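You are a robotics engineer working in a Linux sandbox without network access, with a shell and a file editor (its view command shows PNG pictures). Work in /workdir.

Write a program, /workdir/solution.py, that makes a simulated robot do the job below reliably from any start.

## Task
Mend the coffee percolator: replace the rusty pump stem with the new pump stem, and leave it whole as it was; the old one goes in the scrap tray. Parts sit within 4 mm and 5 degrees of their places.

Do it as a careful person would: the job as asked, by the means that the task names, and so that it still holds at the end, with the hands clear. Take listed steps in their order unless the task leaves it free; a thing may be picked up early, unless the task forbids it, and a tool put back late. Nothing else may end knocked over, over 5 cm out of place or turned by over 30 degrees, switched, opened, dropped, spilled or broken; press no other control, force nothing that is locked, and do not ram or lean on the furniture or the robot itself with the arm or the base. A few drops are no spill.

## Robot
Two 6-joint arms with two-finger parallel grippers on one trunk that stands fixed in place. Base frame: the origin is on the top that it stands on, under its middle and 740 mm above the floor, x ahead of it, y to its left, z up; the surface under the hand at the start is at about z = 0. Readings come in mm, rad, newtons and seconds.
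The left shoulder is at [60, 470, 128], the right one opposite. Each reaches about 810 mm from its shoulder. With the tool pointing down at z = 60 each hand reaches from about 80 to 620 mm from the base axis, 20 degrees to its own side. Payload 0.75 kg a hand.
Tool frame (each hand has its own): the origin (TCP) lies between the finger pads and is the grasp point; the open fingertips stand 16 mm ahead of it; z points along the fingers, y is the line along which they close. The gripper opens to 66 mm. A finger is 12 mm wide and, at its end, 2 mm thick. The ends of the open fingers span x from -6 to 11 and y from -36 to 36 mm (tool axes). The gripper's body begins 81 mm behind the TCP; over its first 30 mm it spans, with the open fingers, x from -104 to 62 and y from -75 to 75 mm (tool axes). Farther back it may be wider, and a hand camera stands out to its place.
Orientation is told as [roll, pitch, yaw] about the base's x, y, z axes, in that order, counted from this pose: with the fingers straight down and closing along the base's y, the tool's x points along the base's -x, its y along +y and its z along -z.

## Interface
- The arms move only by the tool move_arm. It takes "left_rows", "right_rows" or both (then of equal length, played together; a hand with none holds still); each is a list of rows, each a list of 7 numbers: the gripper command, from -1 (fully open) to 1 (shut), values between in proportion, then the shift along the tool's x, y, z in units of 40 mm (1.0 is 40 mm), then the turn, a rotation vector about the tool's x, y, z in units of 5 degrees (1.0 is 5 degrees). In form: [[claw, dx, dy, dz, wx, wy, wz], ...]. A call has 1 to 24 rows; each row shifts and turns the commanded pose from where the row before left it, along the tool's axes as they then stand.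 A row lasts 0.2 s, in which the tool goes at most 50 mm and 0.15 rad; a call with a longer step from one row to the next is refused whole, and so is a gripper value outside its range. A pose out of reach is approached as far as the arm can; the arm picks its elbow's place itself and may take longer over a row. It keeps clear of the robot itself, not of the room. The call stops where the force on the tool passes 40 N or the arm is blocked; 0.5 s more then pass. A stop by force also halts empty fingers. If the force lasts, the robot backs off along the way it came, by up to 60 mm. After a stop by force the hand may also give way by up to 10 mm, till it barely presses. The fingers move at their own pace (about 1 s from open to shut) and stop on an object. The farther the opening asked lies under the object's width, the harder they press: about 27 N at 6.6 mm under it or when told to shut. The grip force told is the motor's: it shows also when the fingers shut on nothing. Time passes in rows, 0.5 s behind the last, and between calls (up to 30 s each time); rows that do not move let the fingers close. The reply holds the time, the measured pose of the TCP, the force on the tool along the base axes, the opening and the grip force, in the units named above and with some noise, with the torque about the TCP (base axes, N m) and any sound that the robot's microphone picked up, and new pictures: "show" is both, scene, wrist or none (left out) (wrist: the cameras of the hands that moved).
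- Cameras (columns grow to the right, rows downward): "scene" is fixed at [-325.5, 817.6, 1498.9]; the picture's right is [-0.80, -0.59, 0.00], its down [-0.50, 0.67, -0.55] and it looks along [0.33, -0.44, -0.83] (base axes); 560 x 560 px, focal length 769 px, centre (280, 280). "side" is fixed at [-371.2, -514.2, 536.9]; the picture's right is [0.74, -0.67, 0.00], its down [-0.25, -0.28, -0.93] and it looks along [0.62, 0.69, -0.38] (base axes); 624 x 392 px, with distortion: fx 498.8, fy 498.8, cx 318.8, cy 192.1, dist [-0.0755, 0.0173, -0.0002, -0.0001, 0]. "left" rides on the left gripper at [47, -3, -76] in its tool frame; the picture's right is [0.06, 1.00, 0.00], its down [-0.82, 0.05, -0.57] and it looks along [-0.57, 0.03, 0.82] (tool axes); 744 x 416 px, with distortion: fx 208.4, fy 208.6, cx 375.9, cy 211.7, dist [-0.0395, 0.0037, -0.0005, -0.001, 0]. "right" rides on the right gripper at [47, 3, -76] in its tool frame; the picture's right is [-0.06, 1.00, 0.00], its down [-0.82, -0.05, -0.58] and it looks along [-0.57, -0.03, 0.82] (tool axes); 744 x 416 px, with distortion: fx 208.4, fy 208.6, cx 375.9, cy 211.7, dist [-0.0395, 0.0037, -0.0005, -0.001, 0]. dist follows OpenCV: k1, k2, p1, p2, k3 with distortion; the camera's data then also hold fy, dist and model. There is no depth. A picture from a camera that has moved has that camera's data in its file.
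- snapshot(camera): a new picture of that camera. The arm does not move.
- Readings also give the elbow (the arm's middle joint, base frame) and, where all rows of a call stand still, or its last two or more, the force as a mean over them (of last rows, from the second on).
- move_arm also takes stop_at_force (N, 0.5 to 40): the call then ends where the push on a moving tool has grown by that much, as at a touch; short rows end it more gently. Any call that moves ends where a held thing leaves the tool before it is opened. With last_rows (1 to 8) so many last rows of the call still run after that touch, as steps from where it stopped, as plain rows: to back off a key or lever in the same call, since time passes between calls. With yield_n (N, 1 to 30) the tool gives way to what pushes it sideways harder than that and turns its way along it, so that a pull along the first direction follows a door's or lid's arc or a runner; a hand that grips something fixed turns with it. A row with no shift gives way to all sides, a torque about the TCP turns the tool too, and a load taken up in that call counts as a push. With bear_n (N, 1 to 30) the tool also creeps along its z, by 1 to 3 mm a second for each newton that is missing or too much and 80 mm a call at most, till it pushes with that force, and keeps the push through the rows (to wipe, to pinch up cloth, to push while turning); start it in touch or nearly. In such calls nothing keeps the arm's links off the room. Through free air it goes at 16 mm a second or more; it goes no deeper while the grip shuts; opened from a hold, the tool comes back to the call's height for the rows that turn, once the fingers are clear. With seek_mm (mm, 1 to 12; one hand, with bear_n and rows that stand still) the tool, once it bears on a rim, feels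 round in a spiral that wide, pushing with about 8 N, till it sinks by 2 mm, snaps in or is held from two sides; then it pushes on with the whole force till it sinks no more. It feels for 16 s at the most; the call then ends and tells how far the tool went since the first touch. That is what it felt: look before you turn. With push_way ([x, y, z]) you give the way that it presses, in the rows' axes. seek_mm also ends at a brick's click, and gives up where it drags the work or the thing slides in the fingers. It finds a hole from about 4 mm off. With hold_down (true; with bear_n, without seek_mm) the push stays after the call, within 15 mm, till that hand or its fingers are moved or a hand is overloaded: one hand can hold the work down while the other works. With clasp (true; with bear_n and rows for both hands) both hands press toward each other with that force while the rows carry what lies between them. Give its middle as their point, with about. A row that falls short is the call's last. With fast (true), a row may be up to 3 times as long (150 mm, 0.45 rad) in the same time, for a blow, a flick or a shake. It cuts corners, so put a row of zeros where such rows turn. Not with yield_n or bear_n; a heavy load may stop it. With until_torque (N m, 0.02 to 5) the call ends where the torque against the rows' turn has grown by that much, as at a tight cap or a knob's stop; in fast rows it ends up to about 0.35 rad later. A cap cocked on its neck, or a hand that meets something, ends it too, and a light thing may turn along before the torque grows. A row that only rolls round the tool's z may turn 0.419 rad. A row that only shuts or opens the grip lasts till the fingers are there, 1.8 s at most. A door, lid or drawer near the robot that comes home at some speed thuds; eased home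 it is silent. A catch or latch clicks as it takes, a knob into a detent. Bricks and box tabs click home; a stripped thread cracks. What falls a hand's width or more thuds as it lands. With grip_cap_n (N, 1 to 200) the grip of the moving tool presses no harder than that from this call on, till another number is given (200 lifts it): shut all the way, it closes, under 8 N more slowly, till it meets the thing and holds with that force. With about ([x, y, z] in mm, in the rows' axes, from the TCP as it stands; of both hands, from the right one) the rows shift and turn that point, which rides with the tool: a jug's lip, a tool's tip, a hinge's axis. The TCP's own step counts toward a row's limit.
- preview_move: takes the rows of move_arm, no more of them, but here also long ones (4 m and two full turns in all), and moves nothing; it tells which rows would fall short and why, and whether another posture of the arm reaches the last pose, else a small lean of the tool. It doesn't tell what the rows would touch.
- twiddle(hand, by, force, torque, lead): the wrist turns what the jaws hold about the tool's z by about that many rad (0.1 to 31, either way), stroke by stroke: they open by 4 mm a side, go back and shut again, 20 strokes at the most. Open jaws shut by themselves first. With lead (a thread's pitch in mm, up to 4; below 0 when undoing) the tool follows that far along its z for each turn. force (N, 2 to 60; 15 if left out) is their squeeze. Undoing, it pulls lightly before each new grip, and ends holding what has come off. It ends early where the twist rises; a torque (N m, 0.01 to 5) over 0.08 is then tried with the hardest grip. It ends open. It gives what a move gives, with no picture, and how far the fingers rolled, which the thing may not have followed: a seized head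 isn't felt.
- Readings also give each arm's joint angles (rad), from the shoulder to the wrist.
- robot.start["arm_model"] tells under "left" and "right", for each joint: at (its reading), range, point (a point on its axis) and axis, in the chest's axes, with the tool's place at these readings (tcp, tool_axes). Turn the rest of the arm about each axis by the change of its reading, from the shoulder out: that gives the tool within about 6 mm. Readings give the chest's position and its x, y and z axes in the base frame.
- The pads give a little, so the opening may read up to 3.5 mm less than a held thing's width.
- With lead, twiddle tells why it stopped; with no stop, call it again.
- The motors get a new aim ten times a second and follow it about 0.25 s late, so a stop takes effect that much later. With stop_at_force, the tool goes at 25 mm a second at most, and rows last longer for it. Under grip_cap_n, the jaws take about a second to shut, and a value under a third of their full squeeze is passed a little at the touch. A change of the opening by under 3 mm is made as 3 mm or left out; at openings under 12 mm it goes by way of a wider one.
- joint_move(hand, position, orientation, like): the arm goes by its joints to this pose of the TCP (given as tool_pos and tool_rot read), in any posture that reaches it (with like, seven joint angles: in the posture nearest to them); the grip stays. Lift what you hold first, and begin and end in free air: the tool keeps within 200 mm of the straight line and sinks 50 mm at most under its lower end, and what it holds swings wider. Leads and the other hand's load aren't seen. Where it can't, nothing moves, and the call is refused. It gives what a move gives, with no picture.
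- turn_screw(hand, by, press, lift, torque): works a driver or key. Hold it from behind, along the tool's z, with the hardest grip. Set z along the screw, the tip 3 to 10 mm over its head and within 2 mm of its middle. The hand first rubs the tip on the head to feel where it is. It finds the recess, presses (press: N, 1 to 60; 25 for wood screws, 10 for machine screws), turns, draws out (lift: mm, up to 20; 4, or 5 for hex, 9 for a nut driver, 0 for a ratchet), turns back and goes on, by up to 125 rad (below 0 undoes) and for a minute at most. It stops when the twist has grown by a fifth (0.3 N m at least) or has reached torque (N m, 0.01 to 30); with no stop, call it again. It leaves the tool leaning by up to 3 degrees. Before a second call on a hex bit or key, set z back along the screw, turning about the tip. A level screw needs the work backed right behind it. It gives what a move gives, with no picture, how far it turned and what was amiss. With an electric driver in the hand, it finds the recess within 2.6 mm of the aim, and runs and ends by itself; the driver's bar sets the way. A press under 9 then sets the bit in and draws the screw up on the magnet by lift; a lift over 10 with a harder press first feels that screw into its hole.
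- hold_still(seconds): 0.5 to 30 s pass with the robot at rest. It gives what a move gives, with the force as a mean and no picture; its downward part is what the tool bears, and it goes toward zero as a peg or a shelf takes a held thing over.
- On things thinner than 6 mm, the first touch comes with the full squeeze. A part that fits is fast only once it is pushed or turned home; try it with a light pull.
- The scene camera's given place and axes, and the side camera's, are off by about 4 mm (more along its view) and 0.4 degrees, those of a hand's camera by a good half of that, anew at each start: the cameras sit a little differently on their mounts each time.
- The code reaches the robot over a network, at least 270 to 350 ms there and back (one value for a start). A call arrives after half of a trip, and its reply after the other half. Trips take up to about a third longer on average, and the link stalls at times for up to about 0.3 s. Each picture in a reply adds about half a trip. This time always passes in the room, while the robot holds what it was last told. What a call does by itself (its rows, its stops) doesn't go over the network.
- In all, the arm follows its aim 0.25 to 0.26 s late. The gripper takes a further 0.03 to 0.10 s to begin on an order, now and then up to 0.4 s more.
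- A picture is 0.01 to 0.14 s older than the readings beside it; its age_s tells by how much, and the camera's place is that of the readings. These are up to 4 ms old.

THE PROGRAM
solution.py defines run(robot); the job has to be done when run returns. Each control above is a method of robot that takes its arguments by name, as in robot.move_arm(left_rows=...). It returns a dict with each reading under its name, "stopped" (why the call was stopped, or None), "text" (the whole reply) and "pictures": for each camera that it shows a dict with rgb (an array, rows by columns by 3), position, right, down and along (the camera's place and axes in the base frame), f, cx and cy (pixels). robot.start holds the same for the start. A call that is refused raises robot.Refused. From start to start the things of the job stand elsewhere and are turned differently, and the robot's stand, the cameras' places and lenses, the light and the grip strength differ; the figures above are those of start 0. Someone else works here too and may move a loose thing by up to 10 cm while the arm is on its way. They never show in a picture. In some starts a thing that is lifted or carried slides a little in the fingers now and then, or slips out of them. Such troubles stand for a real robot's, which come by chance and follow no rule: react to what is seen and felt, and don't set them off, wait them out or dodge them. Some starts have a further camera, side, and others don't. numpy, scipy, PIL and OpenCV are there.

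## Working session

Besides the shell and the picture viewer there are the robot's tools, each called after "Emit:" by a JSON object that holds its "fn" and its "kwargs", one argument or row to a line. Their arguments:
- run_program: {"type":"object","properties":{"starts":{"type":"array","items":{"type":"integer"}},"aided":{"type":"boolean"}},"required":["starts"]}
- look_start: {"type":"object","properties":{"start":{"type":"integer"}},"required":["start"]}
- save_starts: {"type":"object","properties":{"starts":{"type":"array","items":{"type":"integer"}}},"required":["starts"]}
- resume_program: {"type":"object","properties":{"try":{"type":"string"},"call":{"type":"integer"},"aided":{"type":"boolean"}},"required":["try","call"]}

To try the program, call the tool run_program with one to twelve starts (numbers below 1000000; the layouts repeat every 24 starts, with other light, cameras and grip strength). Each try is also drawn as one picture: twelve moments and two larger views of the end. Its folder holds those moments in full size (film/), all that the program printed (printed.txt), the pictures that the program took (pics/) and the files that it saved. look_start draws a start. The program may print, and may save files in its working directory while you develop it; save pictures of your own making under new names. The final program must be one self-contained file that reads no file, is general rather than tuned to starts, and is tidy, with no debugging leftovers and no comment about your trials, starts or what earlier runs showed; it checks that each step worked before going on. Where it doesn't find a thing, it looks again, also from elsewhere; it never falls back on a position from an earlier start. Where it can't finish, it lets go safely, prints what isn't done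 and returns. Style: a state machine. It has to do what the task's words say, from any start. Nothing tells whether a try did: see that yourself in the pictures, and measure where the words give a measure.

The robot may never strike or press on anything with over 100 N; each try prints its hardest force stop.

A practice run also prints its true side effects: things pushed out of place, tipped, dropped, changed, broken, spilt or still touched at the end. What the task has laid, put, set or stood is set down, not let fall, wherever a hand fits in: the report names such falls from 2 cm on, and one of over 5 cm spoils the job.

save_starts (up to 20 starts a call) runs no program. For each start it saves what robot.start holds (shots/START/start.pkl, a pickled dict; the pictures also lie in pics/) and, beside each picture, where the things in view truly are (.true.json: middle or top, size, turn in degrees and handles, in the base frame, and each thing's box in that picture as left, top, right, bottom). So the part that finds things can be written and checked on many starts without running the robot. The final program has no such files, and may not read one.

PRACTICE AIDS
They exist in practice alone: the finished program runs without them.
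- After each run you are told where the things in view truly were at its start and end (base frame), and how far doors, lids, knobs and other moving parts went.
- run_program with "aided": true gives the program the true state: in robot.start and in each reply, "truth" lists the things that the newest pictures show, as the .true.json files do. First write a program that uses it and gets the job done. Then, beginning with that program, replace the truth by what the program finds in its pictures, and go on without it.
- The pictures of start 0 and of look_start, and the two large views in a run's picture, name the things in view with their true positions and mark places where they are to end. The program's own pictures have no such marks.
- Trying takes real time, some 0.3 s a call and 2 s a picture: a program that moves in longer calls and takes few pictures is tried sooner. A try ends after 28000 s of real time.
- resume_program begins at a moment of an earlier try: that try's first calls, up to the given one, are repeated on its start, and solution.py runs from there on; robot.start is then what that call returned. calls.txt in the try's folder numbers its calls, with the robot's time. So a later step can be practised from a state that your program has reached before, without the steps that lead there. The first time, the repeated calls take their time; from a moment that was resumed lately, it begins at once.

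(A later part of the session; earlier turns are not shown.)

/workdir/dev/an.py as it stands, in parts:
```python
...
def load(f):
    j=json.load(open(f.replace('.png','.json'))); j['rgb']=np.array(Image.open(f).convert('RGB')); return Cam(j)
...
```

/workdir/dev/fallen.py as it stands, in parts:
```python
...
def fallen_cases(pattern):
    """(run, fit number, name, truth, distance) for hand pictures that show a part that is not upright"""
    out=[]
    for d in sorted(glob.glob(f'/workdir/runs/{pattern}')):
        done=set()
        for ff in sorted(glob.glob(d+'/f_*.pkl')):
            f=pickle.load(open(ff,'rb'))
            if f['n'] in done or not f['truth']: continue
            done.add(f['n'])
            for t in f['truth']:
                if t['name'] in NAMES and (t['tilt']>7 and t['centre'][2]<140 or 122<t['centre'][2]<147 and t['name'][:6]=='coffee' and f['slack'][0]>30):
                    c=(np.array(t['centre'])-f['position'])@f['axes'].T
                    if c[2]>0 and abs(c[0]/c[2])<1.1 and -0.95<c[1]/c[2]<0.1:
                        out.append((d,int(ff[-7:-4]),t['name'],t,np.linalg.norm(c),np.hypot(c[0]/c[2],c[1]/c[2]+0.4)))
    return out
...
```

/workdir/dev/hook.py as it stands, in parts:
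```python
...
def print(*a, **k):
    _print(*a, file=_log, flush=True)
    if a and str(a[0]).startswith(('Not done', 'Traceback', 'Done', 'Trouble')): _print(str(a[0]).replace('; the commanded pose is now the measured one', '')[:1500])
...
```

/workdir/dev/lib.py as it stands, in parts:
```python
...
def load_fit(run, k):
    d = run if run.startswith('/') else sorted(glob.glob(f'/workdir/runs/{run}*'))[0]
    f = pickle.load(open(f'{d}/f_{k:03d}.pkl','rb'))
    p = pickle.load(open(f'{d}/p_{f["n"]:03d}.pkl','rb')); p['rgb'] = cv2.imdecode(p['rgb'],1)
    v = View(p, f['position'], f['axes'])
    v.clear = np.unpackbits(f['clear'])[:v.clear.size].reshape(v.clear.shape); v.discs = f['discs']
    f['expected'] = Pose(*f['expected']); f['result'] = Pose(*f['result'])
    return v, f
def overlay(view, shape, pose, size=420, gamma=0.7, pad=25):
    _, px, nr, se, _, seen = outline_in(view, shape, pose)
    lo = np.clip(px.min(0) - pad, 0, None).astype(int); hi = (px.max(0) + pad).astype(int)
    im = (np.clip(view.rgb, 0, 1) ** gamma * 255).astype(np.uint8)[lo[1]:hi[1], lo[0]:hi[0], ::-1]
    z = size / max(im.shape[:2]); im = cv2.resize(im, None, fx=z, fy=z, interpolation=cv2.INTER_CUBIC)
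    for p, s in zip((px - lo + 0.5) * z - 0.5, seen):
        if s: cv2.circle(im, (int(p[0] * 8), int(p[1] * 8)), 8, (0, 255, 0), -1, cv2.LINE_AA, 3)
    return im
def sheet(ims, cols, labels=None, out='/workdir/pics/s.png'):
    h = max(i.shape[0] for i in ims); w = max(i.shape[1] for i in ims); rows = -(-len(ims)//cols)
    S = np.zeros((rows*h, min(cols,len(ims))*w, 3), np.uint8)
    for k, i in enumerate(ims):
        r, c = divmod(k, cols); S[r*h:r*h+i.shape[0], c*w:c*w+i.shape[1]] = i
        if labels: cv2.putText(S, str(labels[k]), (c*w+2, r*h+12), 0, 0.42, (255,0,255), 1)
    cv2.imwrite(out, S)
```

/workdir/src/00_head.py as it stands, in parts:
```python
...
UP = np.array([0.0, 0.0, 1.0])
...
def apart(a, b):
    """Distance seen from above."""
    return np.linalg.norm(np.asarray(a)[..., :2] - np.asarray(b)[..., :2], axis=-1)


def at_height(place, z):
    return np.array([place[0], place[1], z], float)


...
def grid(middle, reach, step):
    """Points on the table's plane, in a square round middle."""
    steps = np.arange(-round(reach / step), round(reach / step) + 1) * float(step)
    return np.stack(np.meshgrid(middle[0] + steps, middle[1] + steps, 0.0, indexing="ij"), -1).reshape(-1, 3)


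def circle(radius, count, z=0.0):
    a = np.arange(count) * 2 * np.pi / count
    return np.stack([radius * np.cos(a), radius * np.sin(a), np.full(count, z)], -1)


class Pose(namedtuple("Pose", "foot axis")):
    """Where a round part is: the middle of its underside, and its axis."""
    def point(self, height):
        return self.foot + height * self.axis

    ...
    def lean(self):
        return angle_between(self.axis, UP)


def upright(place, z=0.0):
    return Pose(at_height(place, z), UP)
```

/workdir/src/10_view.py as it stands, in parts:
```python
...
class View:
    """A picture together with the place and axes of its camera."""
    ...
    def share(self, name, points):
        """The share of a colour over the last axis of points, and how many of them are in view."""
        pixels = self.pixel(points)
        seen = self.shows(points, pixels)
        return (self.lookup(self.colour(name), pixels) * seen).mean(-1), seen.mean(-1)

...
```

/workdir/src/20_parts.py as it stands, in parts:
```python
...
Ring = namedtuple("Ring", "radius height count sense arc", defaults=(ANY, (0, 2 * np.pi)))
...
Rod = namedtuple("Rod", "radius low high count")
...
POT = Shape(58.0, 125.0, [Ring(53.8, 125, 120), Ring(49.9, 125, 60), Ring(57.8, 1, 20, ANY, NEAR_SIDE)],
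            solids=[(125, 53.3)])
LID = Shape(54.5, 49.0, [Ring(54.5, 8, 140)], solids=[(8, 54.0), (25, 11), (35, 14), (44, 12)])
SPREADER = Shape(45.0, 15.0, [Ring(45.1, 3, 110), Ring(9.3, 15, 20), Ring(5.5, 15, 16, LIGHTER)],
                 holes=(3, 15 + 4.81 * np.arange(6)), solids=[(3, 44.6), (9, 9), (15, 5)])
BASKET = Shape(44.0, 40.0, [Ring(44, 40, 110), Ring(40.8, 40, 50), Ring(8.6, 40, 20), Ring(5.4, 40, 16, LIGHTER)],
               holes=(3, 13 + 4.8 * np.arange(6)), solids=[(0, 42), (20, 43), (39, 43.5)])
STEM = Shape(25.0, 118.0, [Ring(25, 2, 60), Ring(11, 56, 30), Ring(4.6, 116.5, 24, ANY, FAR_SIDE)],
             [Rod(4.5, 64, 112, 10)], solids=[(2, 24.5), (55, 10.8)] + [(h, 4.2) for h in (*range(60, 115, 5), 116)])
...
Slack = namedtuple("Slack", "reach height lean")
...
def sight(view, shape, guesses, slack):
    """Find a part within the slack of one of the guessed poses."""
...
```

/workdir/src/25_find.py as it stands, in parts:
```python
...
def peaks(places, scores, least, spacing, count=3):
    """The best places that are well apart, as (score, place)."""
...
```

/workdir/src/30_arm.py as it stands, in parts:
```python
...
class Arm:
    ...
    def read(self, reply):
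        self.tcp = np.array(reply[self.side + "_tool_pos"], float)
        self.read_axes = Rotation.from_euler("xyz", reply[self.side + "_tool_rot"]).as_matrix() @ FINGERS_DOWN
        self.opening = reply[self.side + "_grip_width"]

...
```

View /workdir/pics/s.png

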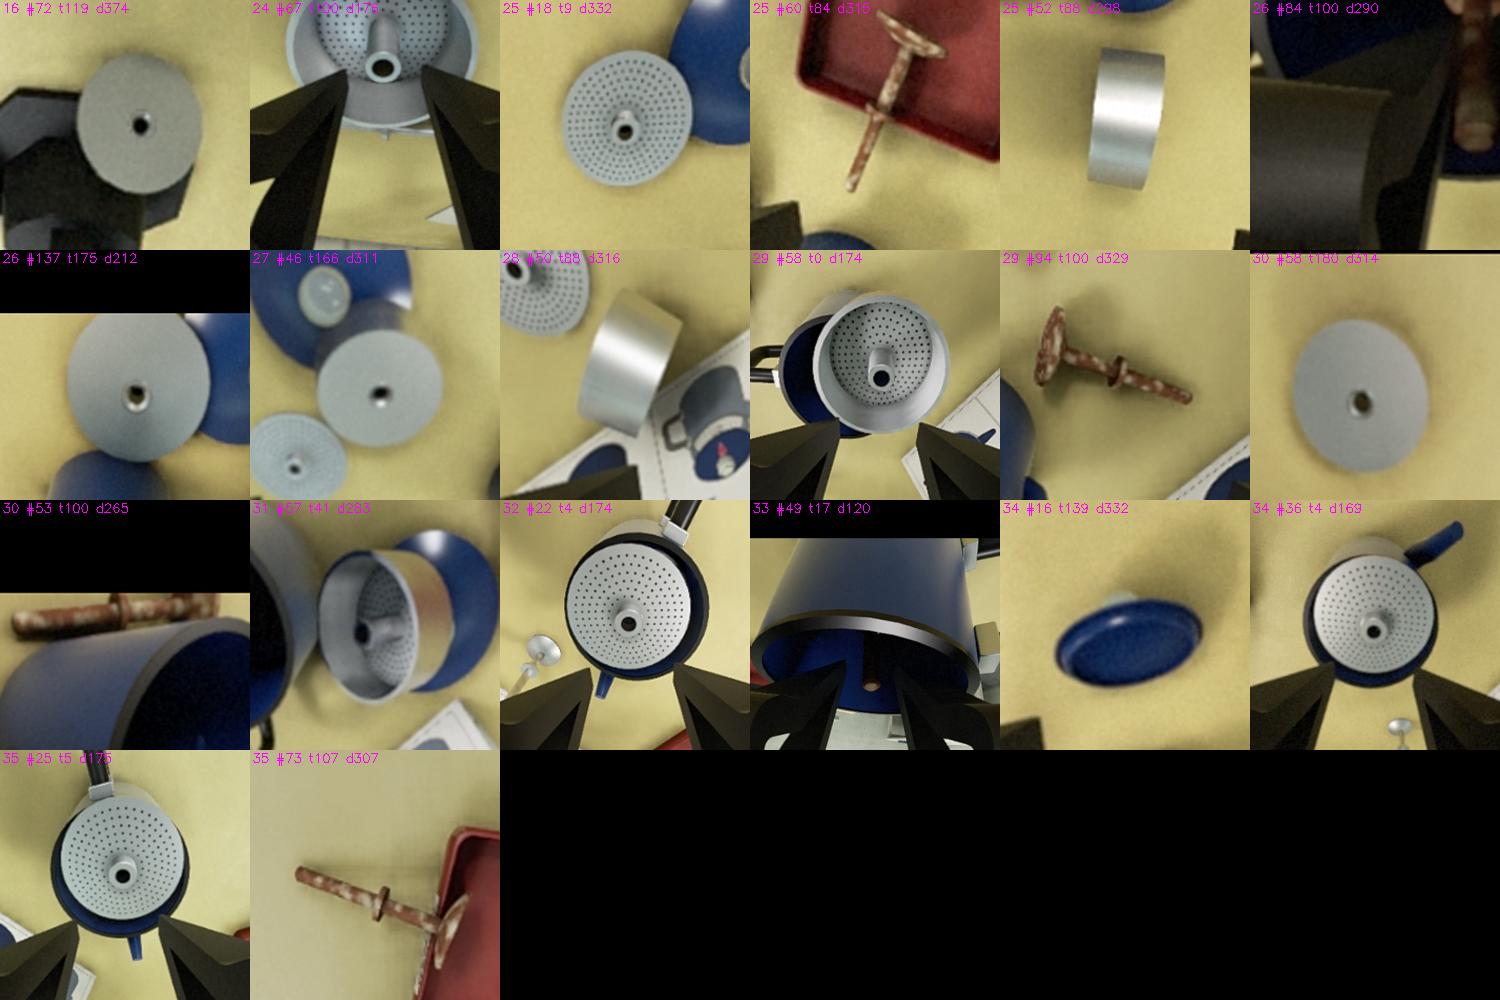

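```bash
cd /workdir && cat > dev/t5.py <<'E'
exec(open('/workdir/dev/fallen.py').read().split("if __name__")[0])
import time
LID_F = LID._replace(rings=[Ring(54.5, 8, 100), Ring(48.5, 0, 50)])
SPREADER_F = SPREADER._replace(rings=[*SPREADER.rings, Ring(8.5, 0, 20)])
BASKET_F = BASKET._replace(rings=[*BASKET.rings, Ring(42.6, -0.1, 110), Ring(8.5, -0.1, 20)], rods=[Rod(43.8, 4, 36, 14)])
STEM_F = STEM._replace(rings=[Ring(25, 1, 50), Ring(11, 54, 16), Ring(4.5, 118, 8)], rods=[Rod(4.5, 18, 46, 10), Rod(4.5, 62, 114, 18)])
F={'percolator lid':(LID_F,'blue'),'coffee spreader':(SPREADER_F,'metal'),'coffee basket':(BASKET_F,'metal'),'rusty pump stem':(STEM_F,'rust'),'pump stem':(STEM_F,'metal')}
def lowest(shape, pose):
    return min(pose.point(h)[2] - r * np.hypot(*pose.axis[:2]) for h, r in shape.solids)
def resting(shape, place, axis):
    pose = Pose(place - shape.height / 2 * axis, axis)
    return Pose(pose.foot + (place[2] - lowest(shape, pose)) * UP, axis)
def all_ways(count):
    z = 1 - (2 * np.arange(count) + 1) / count
    a = np.arange(count) * np.pi * (3 - 5 ** 0.5)
    return np.c_[np.sqrt(1 - z * z) * np.cos(a), np.sqrt(1 - z * z) * np.sin(a), z]
def skin(shape,pose):
    return pose.place(np.concatenate([circle(0.6*r, int(r/3), h) for h,r in shape.solids]))
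if __name__=='__main__':
    C=fallen_cases('01[34]*'); G={}
    for c in C:
        if c[3]['centre'][2]<60 and c[4]>200: G.setdefault((c[0],c[2],c[3]['tilt']//10),[]).append(c)
    ims=[];lab=[]
    for g in G.values():
      for c in sorted(g,key=lambda c:c[4]*(1+c[5]*.5))[:2]:
        v,f=load_fit(c[0],c[1]); shape,col=F[c[2]]; t0=time.time()
        place=at_height(np.array(c[3]['centre'])+(15,-10,0),0)
        s=sight(v,shape,[resting(shape,place,a) for a in all_ways(400)],Slack(40,8,8))
        print(c[0][-2:],c[1],c[2][:9],'true',c[3]['tilt'],f'd{c[4]:.0f} lean {s.pose.lean():.0f} sup {s.support:.2f} n {s.points} h {s.holes} off',(s.pose.point(shape.height/2)-c[3]['centre']).round(),'col',[round(float(v.share(k,skin(shape,s.pose))[0]),2) for k in (col,'table')],f't {time.time()-t0:.1f}')
        ims.append(overlay(v,shape,s.pose,210,pad=15)); lab.append(f"{c[0][-2:]} #{c[1]} t{c[3]['tilt']}/{s.pose.lean():.0f} {s.support:.2f}")
    sheet(ims,7,lab)
E
python3 dev/t5.py
```

```text
16 72 coffee sp true 119 d374 lean 120 sup 0.92 n 119 h 0 off [8. 5. 3.] col [0.88, 0.0] t 6.4
24 65 pump stem true 100 d244 lean 101 sup 0.82 n 86 h 0 off [  5.  10. -11.] col [0.76, 0.05] t 6.4
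24 68 pump stem true 100 d281 lean 41 sup 0.68 n 67 h 0 off [50. 25. 41.] col [0.17, 0.03] t 6.1
25 18 coffee sp true 9 d332 lean 9 sup 0.99 n 145 h 188 off [ 1. -1. -2.] col [0.89, 0.0] t 5.8
25 67 coffee sp true 9 d331 lean 10 sup 0.95 n 102 h 154 off [-2. -2. -2.] col [0.72, 0.0] t 6.3
25 60 rusty pum true 84 d315 lean 80 sup 0.88 n 112 h 0 off [-1.  5. -4.] col [0.45, 0.23] t 5.3
25 35 rusty pum true 84 d343 lean 84 sup 0.91 n 117 h 0 off [-1.  5. -3.] col [0.64, 0.18] t 5.4
25 52 coffee ba true 88 d298 lean 88 sup 0.99 n 159 h 0 off [ 1. -4. -3.] col [0.99, 0.0] t 10.8
25 54 coffee ba true 88 d288 lean 88 sup 0.97 n 153 h 0 off [ 1. -4. -2.] col [1.0, 0.0] t 12.2
26 84 pump stem true 100 d290 lean 86 sup 0.80 n 24 h 0 off [ 49. -24.  13.] col [0.0, 0.0] t 7.2
26 104 pump stem true 100 d301 lean 100 sup 0.83 n 38 h 0 off [ 30. -17.  -5.] col [0.0, 0.0] t 7.8
26 137 coffee sp true 175 d212 lean 175 sup 0.89 n 101 h 0 off [11.  3.  3.] col [0.76, 0.02] t 7.7
26 116 coffee sp true 175 d213 lean 176 sup 0.90 n 95 h 0 off [10.  3.  1.] col [0.82, 0.06] t 7.4
27 46 coffee ba true 166 d311 lean 167 sup 0.80 n 176 h 0 off [ 0.  2. -1.] col [0.98, 0.0] t 13.1
27 26 coffee ba true 166 d310 lean 166 sup 0.78 n 169 h 0 off [-0.  1.  0.] col [1.0, 0.0] t 14.3
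28 50 coffee ba true 88 d316 lean 88 sup 0.98 n 228 h 0 off [-3.  6. -1.] col [0.96, 0.02] t 11.0
28 41 coffee ba true 88 d353 lean 92 sup 0.90 n 199 h 0 off [ 5. -0. -4.] col [0.83, 0.11] t 11.5
29 94 rusty pum true 100 d329 lean 100 sup 0.92 n 118 h 0 off [-4. -1. -4.] col [0.7, 0.09] t 5.6
29 76 rusty pum true 100 d328 lean 98 sup 0.91 n 116 h 0 off [-3. -2. -4.] col [0.78, 0.02] t 5.7
30 58 coffee ba true 180 d314 lean 169 sup 0.93 n 151 h 0 off [ 9. 16. -2.] col [1.0, 0.0] t 11.3
30 26 coffee ba true 180 d315 lean 168 sup 0.98 n 160 h 0 off [ 6.  1. -1.] col [1.0, 0.0] t 11.8
30 53 rusty pum true 100 d265 lean 113 sup 0.58 n 42 h 0 off [ -7.  -5. -13.] col [0.2, 0.13] t 6.0
30 35 rusty pum true 100 d331 lean 110 sup 0.78 n 100 h 0 off [2. 4. 7.] col [0.56, 0.09] t 6.2
31 57 coffee ba true 41 d283 lean 41 sup 0.82 n 205 h 31 off [ 4.  1. -2.] col [0.72, 0.04] t 11.2
31 30 coffee ba true 41 d284 lean 41 sup 0.82 n 205 h 30 off [ 5.  1. -2.] col [0.72, 0.05] t 11.9
34 16 percolato true 139 d332 lean 98 sup 0.77 n 116 h 0 off [ 11. -19.   4.] col [0.9, 0.02] t 5.9
34 52 percolato true 139 d324 lean 142 sup 0.78 n 117 h 0 off [ 0. -8. -6.] col [0.77, 0.0] t 5.9
35 73 rusty pum true 107 d307 lean 108 sup 0.96 n 123 h 0 off [ -2. -15.   2.] col [0.63, 0.09] t 5.1
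```

View /workdir/pics/s.png

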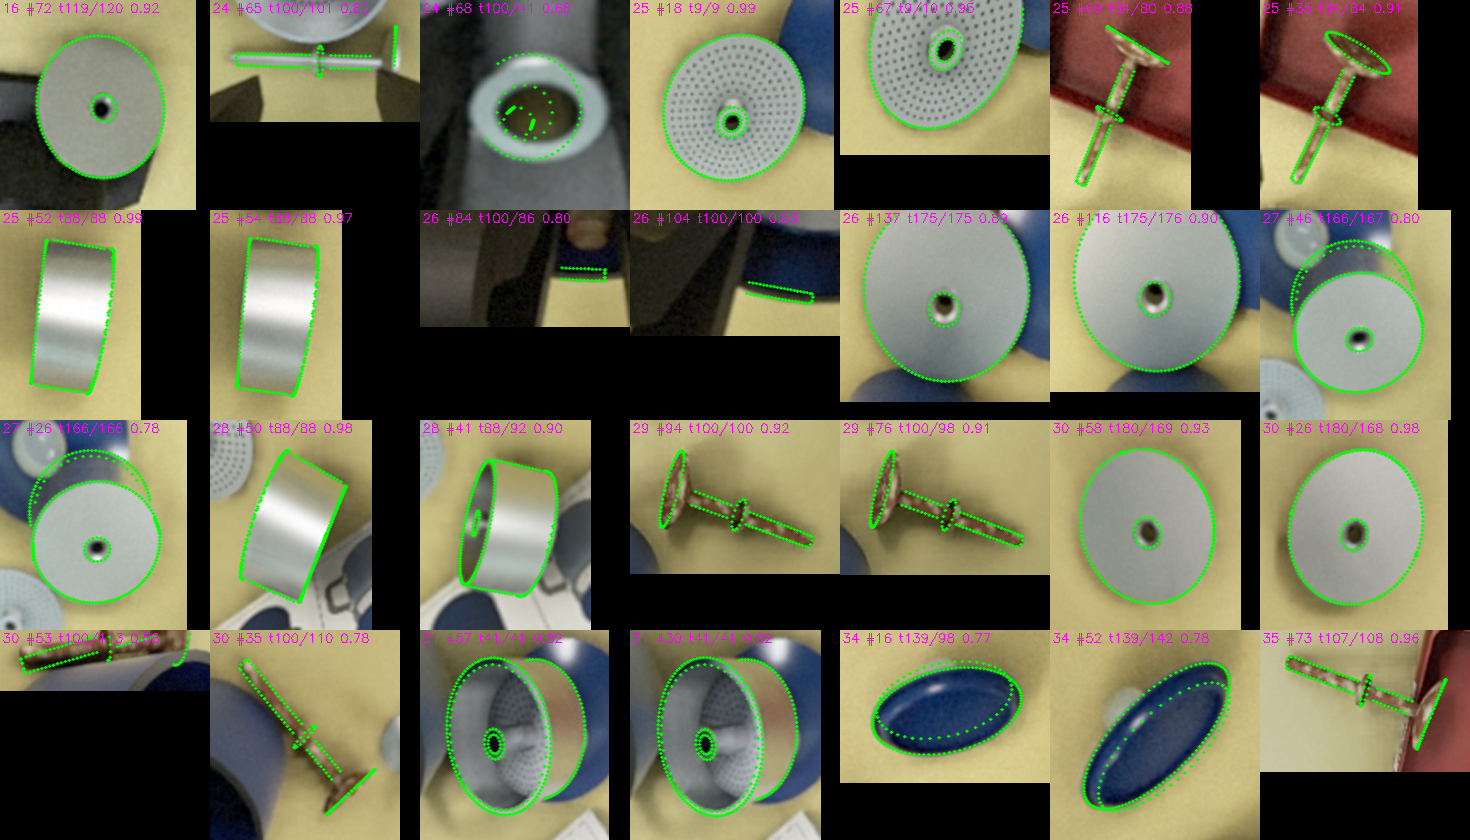

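```bash
cd /workdir && cat > dev/t6.py <<'E'
exec(open('/workdir/dev/t5.py').read().replace("if __name__=='__main__':","if 0:"))
R={}
for d in sorted(glob.glob('/workdir/runs/01[234]*')):
    for ff in sorted(glob.glob(d+'/f_*.pkl')):
        f=pickle.load(open(ff,'rb'))
        if f['shape'] not in('STEM','LID','BASKET','SPREADER') or f['support']<0.6 or f['slack'][0]<12 or not f['truth']: continue
        pose=Pose(*f['result']); sh=globals()[f['shape']]
        T=[t for t in f['truth'] if t['name'] in NAMES and NAMES[t['name']] is sh and np.linalg.norm(pose.point(sh.height/2)-t['centre'])<35 and t['tilt']<8]
        if pose.foot[2]>30: continue
        v,_=load_fit(d,int(ff[-7:-4])); v.discs=[]
        name=T[0]['name'] if T else 'false '+f['shape']
        P=skin(sh,pose)
        R.setdefault(name,[]).append([v.share(c,P)[0]/max(v.share(c,P)[1],.3) for c in('rust','metal','blue','table')]+[f['support']])
for k,a in R.items():
    a=np.array(a); print(k,len(a),'\n',np.percentile(a,[0,5,50,95,100],axis=0).T)
E
python3 dev/t6.py
```

```text
pump stem 55 
 [[0.   0.   0.   0.   0.  ]
 [0.55 0.56 0.65 0.8  0.94]
 [0.   0.   0.   0.   0.  ]
 [0.05 0.18 0.33 0.42 0.44]
 [0.78 0.88 0.93 0.98 1.  ]]
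percolator lid 50 
 [[0.   0.   0.   0.   0.  ]
 [0.36 0.38 0.44 0.53 0.55]
 [0.43 0.45 0.52 0.6  0.62]
 [0.   0.   0.   0.   0.  ]
 [0.98 1.   1.   1.   1.  ]]
coffee spreader 49 
 [[0.   0.   0.   0.   0.  ]
 [0.84 0.87 0.89 0.94 0.98]
 [0.   0.   0.   0.   0.  ]
 [0.   0.   0.03 0.09 0.12]
 [0.9  0.92 0.96 0.99 0.99]]
coffee basket 49 
 [[0.   0.   0.   0.   0.  ]
 [0.91 0.92 0.98 1.   1.  ]
 [0.   0.   0.   0.   0.  ]
 [0.   0.   0.   0.   0.  ]
 [0.6  0.83 0.96 0.99 0.99]]
rusty pump stem 33 
 [[0.44 0.46 0.62 0.76 0.78]
 [0.   0.   0.04 0.15 0.16]
 [0.   0.   0.   0.   0.  ]
 [0.03 0.06 0.12 0.3  0.31]
 [0.8  0.82 0.9  0.95 0.96]]
false SPREADER 23 
 [[0.   0.   0.   0.05 0.81]
 [0.   0.05 0.94 1.   1.  ]
 [0.   0.   0.   0.85 1.  ]
 [0.   0.   0.   0.03 0.04]
 [0.6  0.62 0.72 0.84 0.99]]
false STEM 21 
 [[0.   0.   0.   0.18 0.79]
 [0.   0.   0.1  1.   1.  ]
 [0.   0.   0.   0.17 0.8 ]
 [0.   0.   0.   0.83 0.84]
 [0.6  0.61 0.64 0.8  0.82]]
false BASKET 34 
 [[0.   0.   0.   0.22 0.95]
 [0.   0.   0.62 1.   1.  ]
 [0.   0.   0.   0.91 1.  ]
 [0.   0.   0.   0.12 0.23]
 [0.6  0.61 0.68 0.76 0.8 ]]
false LID 3 
 [[0.   0.   0.   0.   0.  ]
 [0.   0.01 0.08 0.91 1.  ]
 [0.   0.07 0.75 0.97 1.  ]
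 [0.   0.   0.   0.   0.  ]
 [0.73 0.73 0.76 0.78 0.78]]
```

```bash
cd /workdir && cat > dev/t7.py <<'E'
exec(open('/workdir/dev/t5.py').read().replace("if __name__=='__main__':","if 0:"))
def litter_score(view, places, colour):
    patch = np.concatenate([circle(r, n, 18) for r, n in ((8, 5), (20, 11), (32, 17), (44, 23))])
    inside = view.share(colour, places[:, None] + patch)[0]
    return np.tanh(4 * inside) * view.share("table", places[:, None] + circle(90, 20))[0] + 0.3*inside
C=fallen_cases('01[34]*'); G={}
for c in C:
    if c[3]['centre'][2]<60 and c[4]>200: G.setdefault((c[0],c[2],c[3]['tilt']//10),[]).append(c)
for g in G.values():
    c=g[-1]; d=c[0]; col=F[c[2]][1]; true=np.array(c[3]['centre'])
    known={}
    for cc in g:
        for t in load_fit(d,cc[1])[1]['truth']:
            if t['name'] in NAMES and t['name']!=c[2] or t['name']=='percolator pot': known[t['name']]=t
    views=[load_fit(d,cc[1])[0] for cc in sorted(g,key=lambda c:c[4]*(1+c[5]*.5))[:3]]
    n0=load_fit(d,g[0][1])[1]['n']; room=[]
    for pf in sorted(glob.glob(d+'/p_*.pkl')):
        if int(pf[-7:-4])<n0-3: continue
        p=pickle.load(open(pf,'rb')); p['rgb']=cv2.imdecode(p['rgb'],1)
        if p['rgb'].shape[1]!=744 and len(room)<2: room.append(View(p))
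    out=[]
    for v in views+room:
        places = grid((250, 0), 620, 10); places = places[(abs(places[:, 0] - 260) < 420) & (apart(places, (0, 0)) > 75)]
        v.discs=[]
        for n,t in known.items():
            sh=NAMES.get(n,POT._replace(solids=[(h,62) for h in (20,45,70,100,125)])); pose=upright(t['centre'],t['centre'][2]-sh.height/2)
            v.discs+=[(pose.point(max(h,19)),UP,r+8) for h,r in sh.solids]
        pk=peaks(places,litter_score(v,places,col),0.25,90,4)
        out.append(' '.join(('[%.2f d%d]' if apart(p,true)<70 else '%.2f%.0s')%(s,apart(p,true)) for s,p in pk))
    print(d[-2:],c[2][:9],c[3]['tilt'],' | '.join(out[:len(views)]),' || ',' | '.join(out[len(views):]))
E
python3 dev/t7.py
```

```text
16 coffee sp 119 [0.98 d22] 0.85 0.65 0.65  ||  0.88 0.87 0.80 0.79 | 1.00 0.81 0.78 0.75
24 pump stem 100 [1.19 d45] 0.61 0.38 0.31 | [0.77 d39] 0.75 0.70 0.65 | [0.89 d25] 0.88 0.72 0.66  ||  1.23 [1.23 d52] 0.92 0.88 | 1.01 0.89 0.80 0.75
25 coffee sp 9 [1.04 d11] 0.33 | 0.84 [0.78 d24] 0.66 0.40 | 0.91 0.71 0.67 0.64  ||  0.89 0.85 [0.84 d27] 0.80 | 0.96 0.90 0.89 0.85
25 rusty pum 84 0.89 [0.77 d34] 0.49 0.34 | 0.90 [0.83 d42] [0.82 d62] [0.50 d38] | 0.38  ||  [0.84 d60] [0.80 d30] 0.48 0.39 | 0.76 [0.71 d36] 0.57 0.53
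25 coffee ba 88 [1.05 d28] 0.93 0.88 0.58 | [1.03 d26] 0.93 0.88 0.59 | [1.02 d27] 0.93 0.88 0.58  ||  [0.96 d35] 0.89 0.85 0.80 | 1.16 0.96 0.90 0.89
26 pump stem 100 0.65 | 0.76 0.66 0.62 0.50 | 0.83 0.63 0.49 0.33  ||  1.21 1.16 0.94 0.85 | 1.00 0.96 0.89 0.87
26 coffee sp 175 [0.45 d10] 0.28 | 0.66 [0.51 d9] 0.51 0.44 | [0.42 d21] 0.30 0.26  ||  0.94 0.84 [0.76 d14] 0.67 | 1.00 0.90 0.88 0.83
27 coffee ba 166 [0.90 d25] 0.89 0.88 0.83 | 0.94 [0.89 d14] 0.88 0.84 | 0.98 0.88 [0.87 d12] 0.80  ||  1.03 1.00 0.99 [0.91 d28] | 0.98 0.97 0.89 0.83
28 coffee ba 88 0.92 0.83 0.69 [0.61 d51] | 1.13 [0.82 d55] 0.71 0.66 | 1.04 [0.86 d65] 0.76 0.74  ||  1.09 0.82 0.81 0.77 | 0.98 0.79 0.77 [0.76 d32]
29 rusty pum 100 0.50 [0.44 d17] | [0.43 d49] [0.35 d14] | 0.87 [0.50 d24] 0.40 0.30  ||  0.90 0.84 0.62 [0.56 d18] | 0.93 0.69 0.69 0.54
30 coffee ba 180 [1.22 d41] 0.78 0.66 0.66 | [1.16 d34] 1.13 0.81 0.73 | 0.78 0.73 0.67 0.62  ||  [1.15 d16] 0.94 0.89 0.78 | 1.00 [0.86 d66] 0.76 0.74
30 rusty pum 100 0.75 0.72 0.66 0.55 | 0.90 0.87 0.82 0.76 | 0.91 0.83 0.77 0.73  ||  0.96 0.91 0.76 0.75 | 0.94 0.62 0.61 [0.58 d54]
31 coffee ba 41 0.69 0.69 [0.64 d25] 0.64 | 0.70 0.67 [0.67 d35] 0.64 | 0.83 0.81 0.73 0.68  ||  0.77 0.77 0.75 0.75 | 0.97 0.90 0.75 0.68
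34 percolato 139 [1.18 d15] 0.38 | [1.15 d20] 0.51 0.47  ||  [0.82 d47] 0.64 [0.43 d41] 0.39 | [1.22 d50] 0.53 0.51 [0.38 d49]
35 rusty pum 107 0.89 0.88 0.66 0.54  ||  0.91 0.89 0.85 0.68 | 0.87 0.78 0.77 0.44
```

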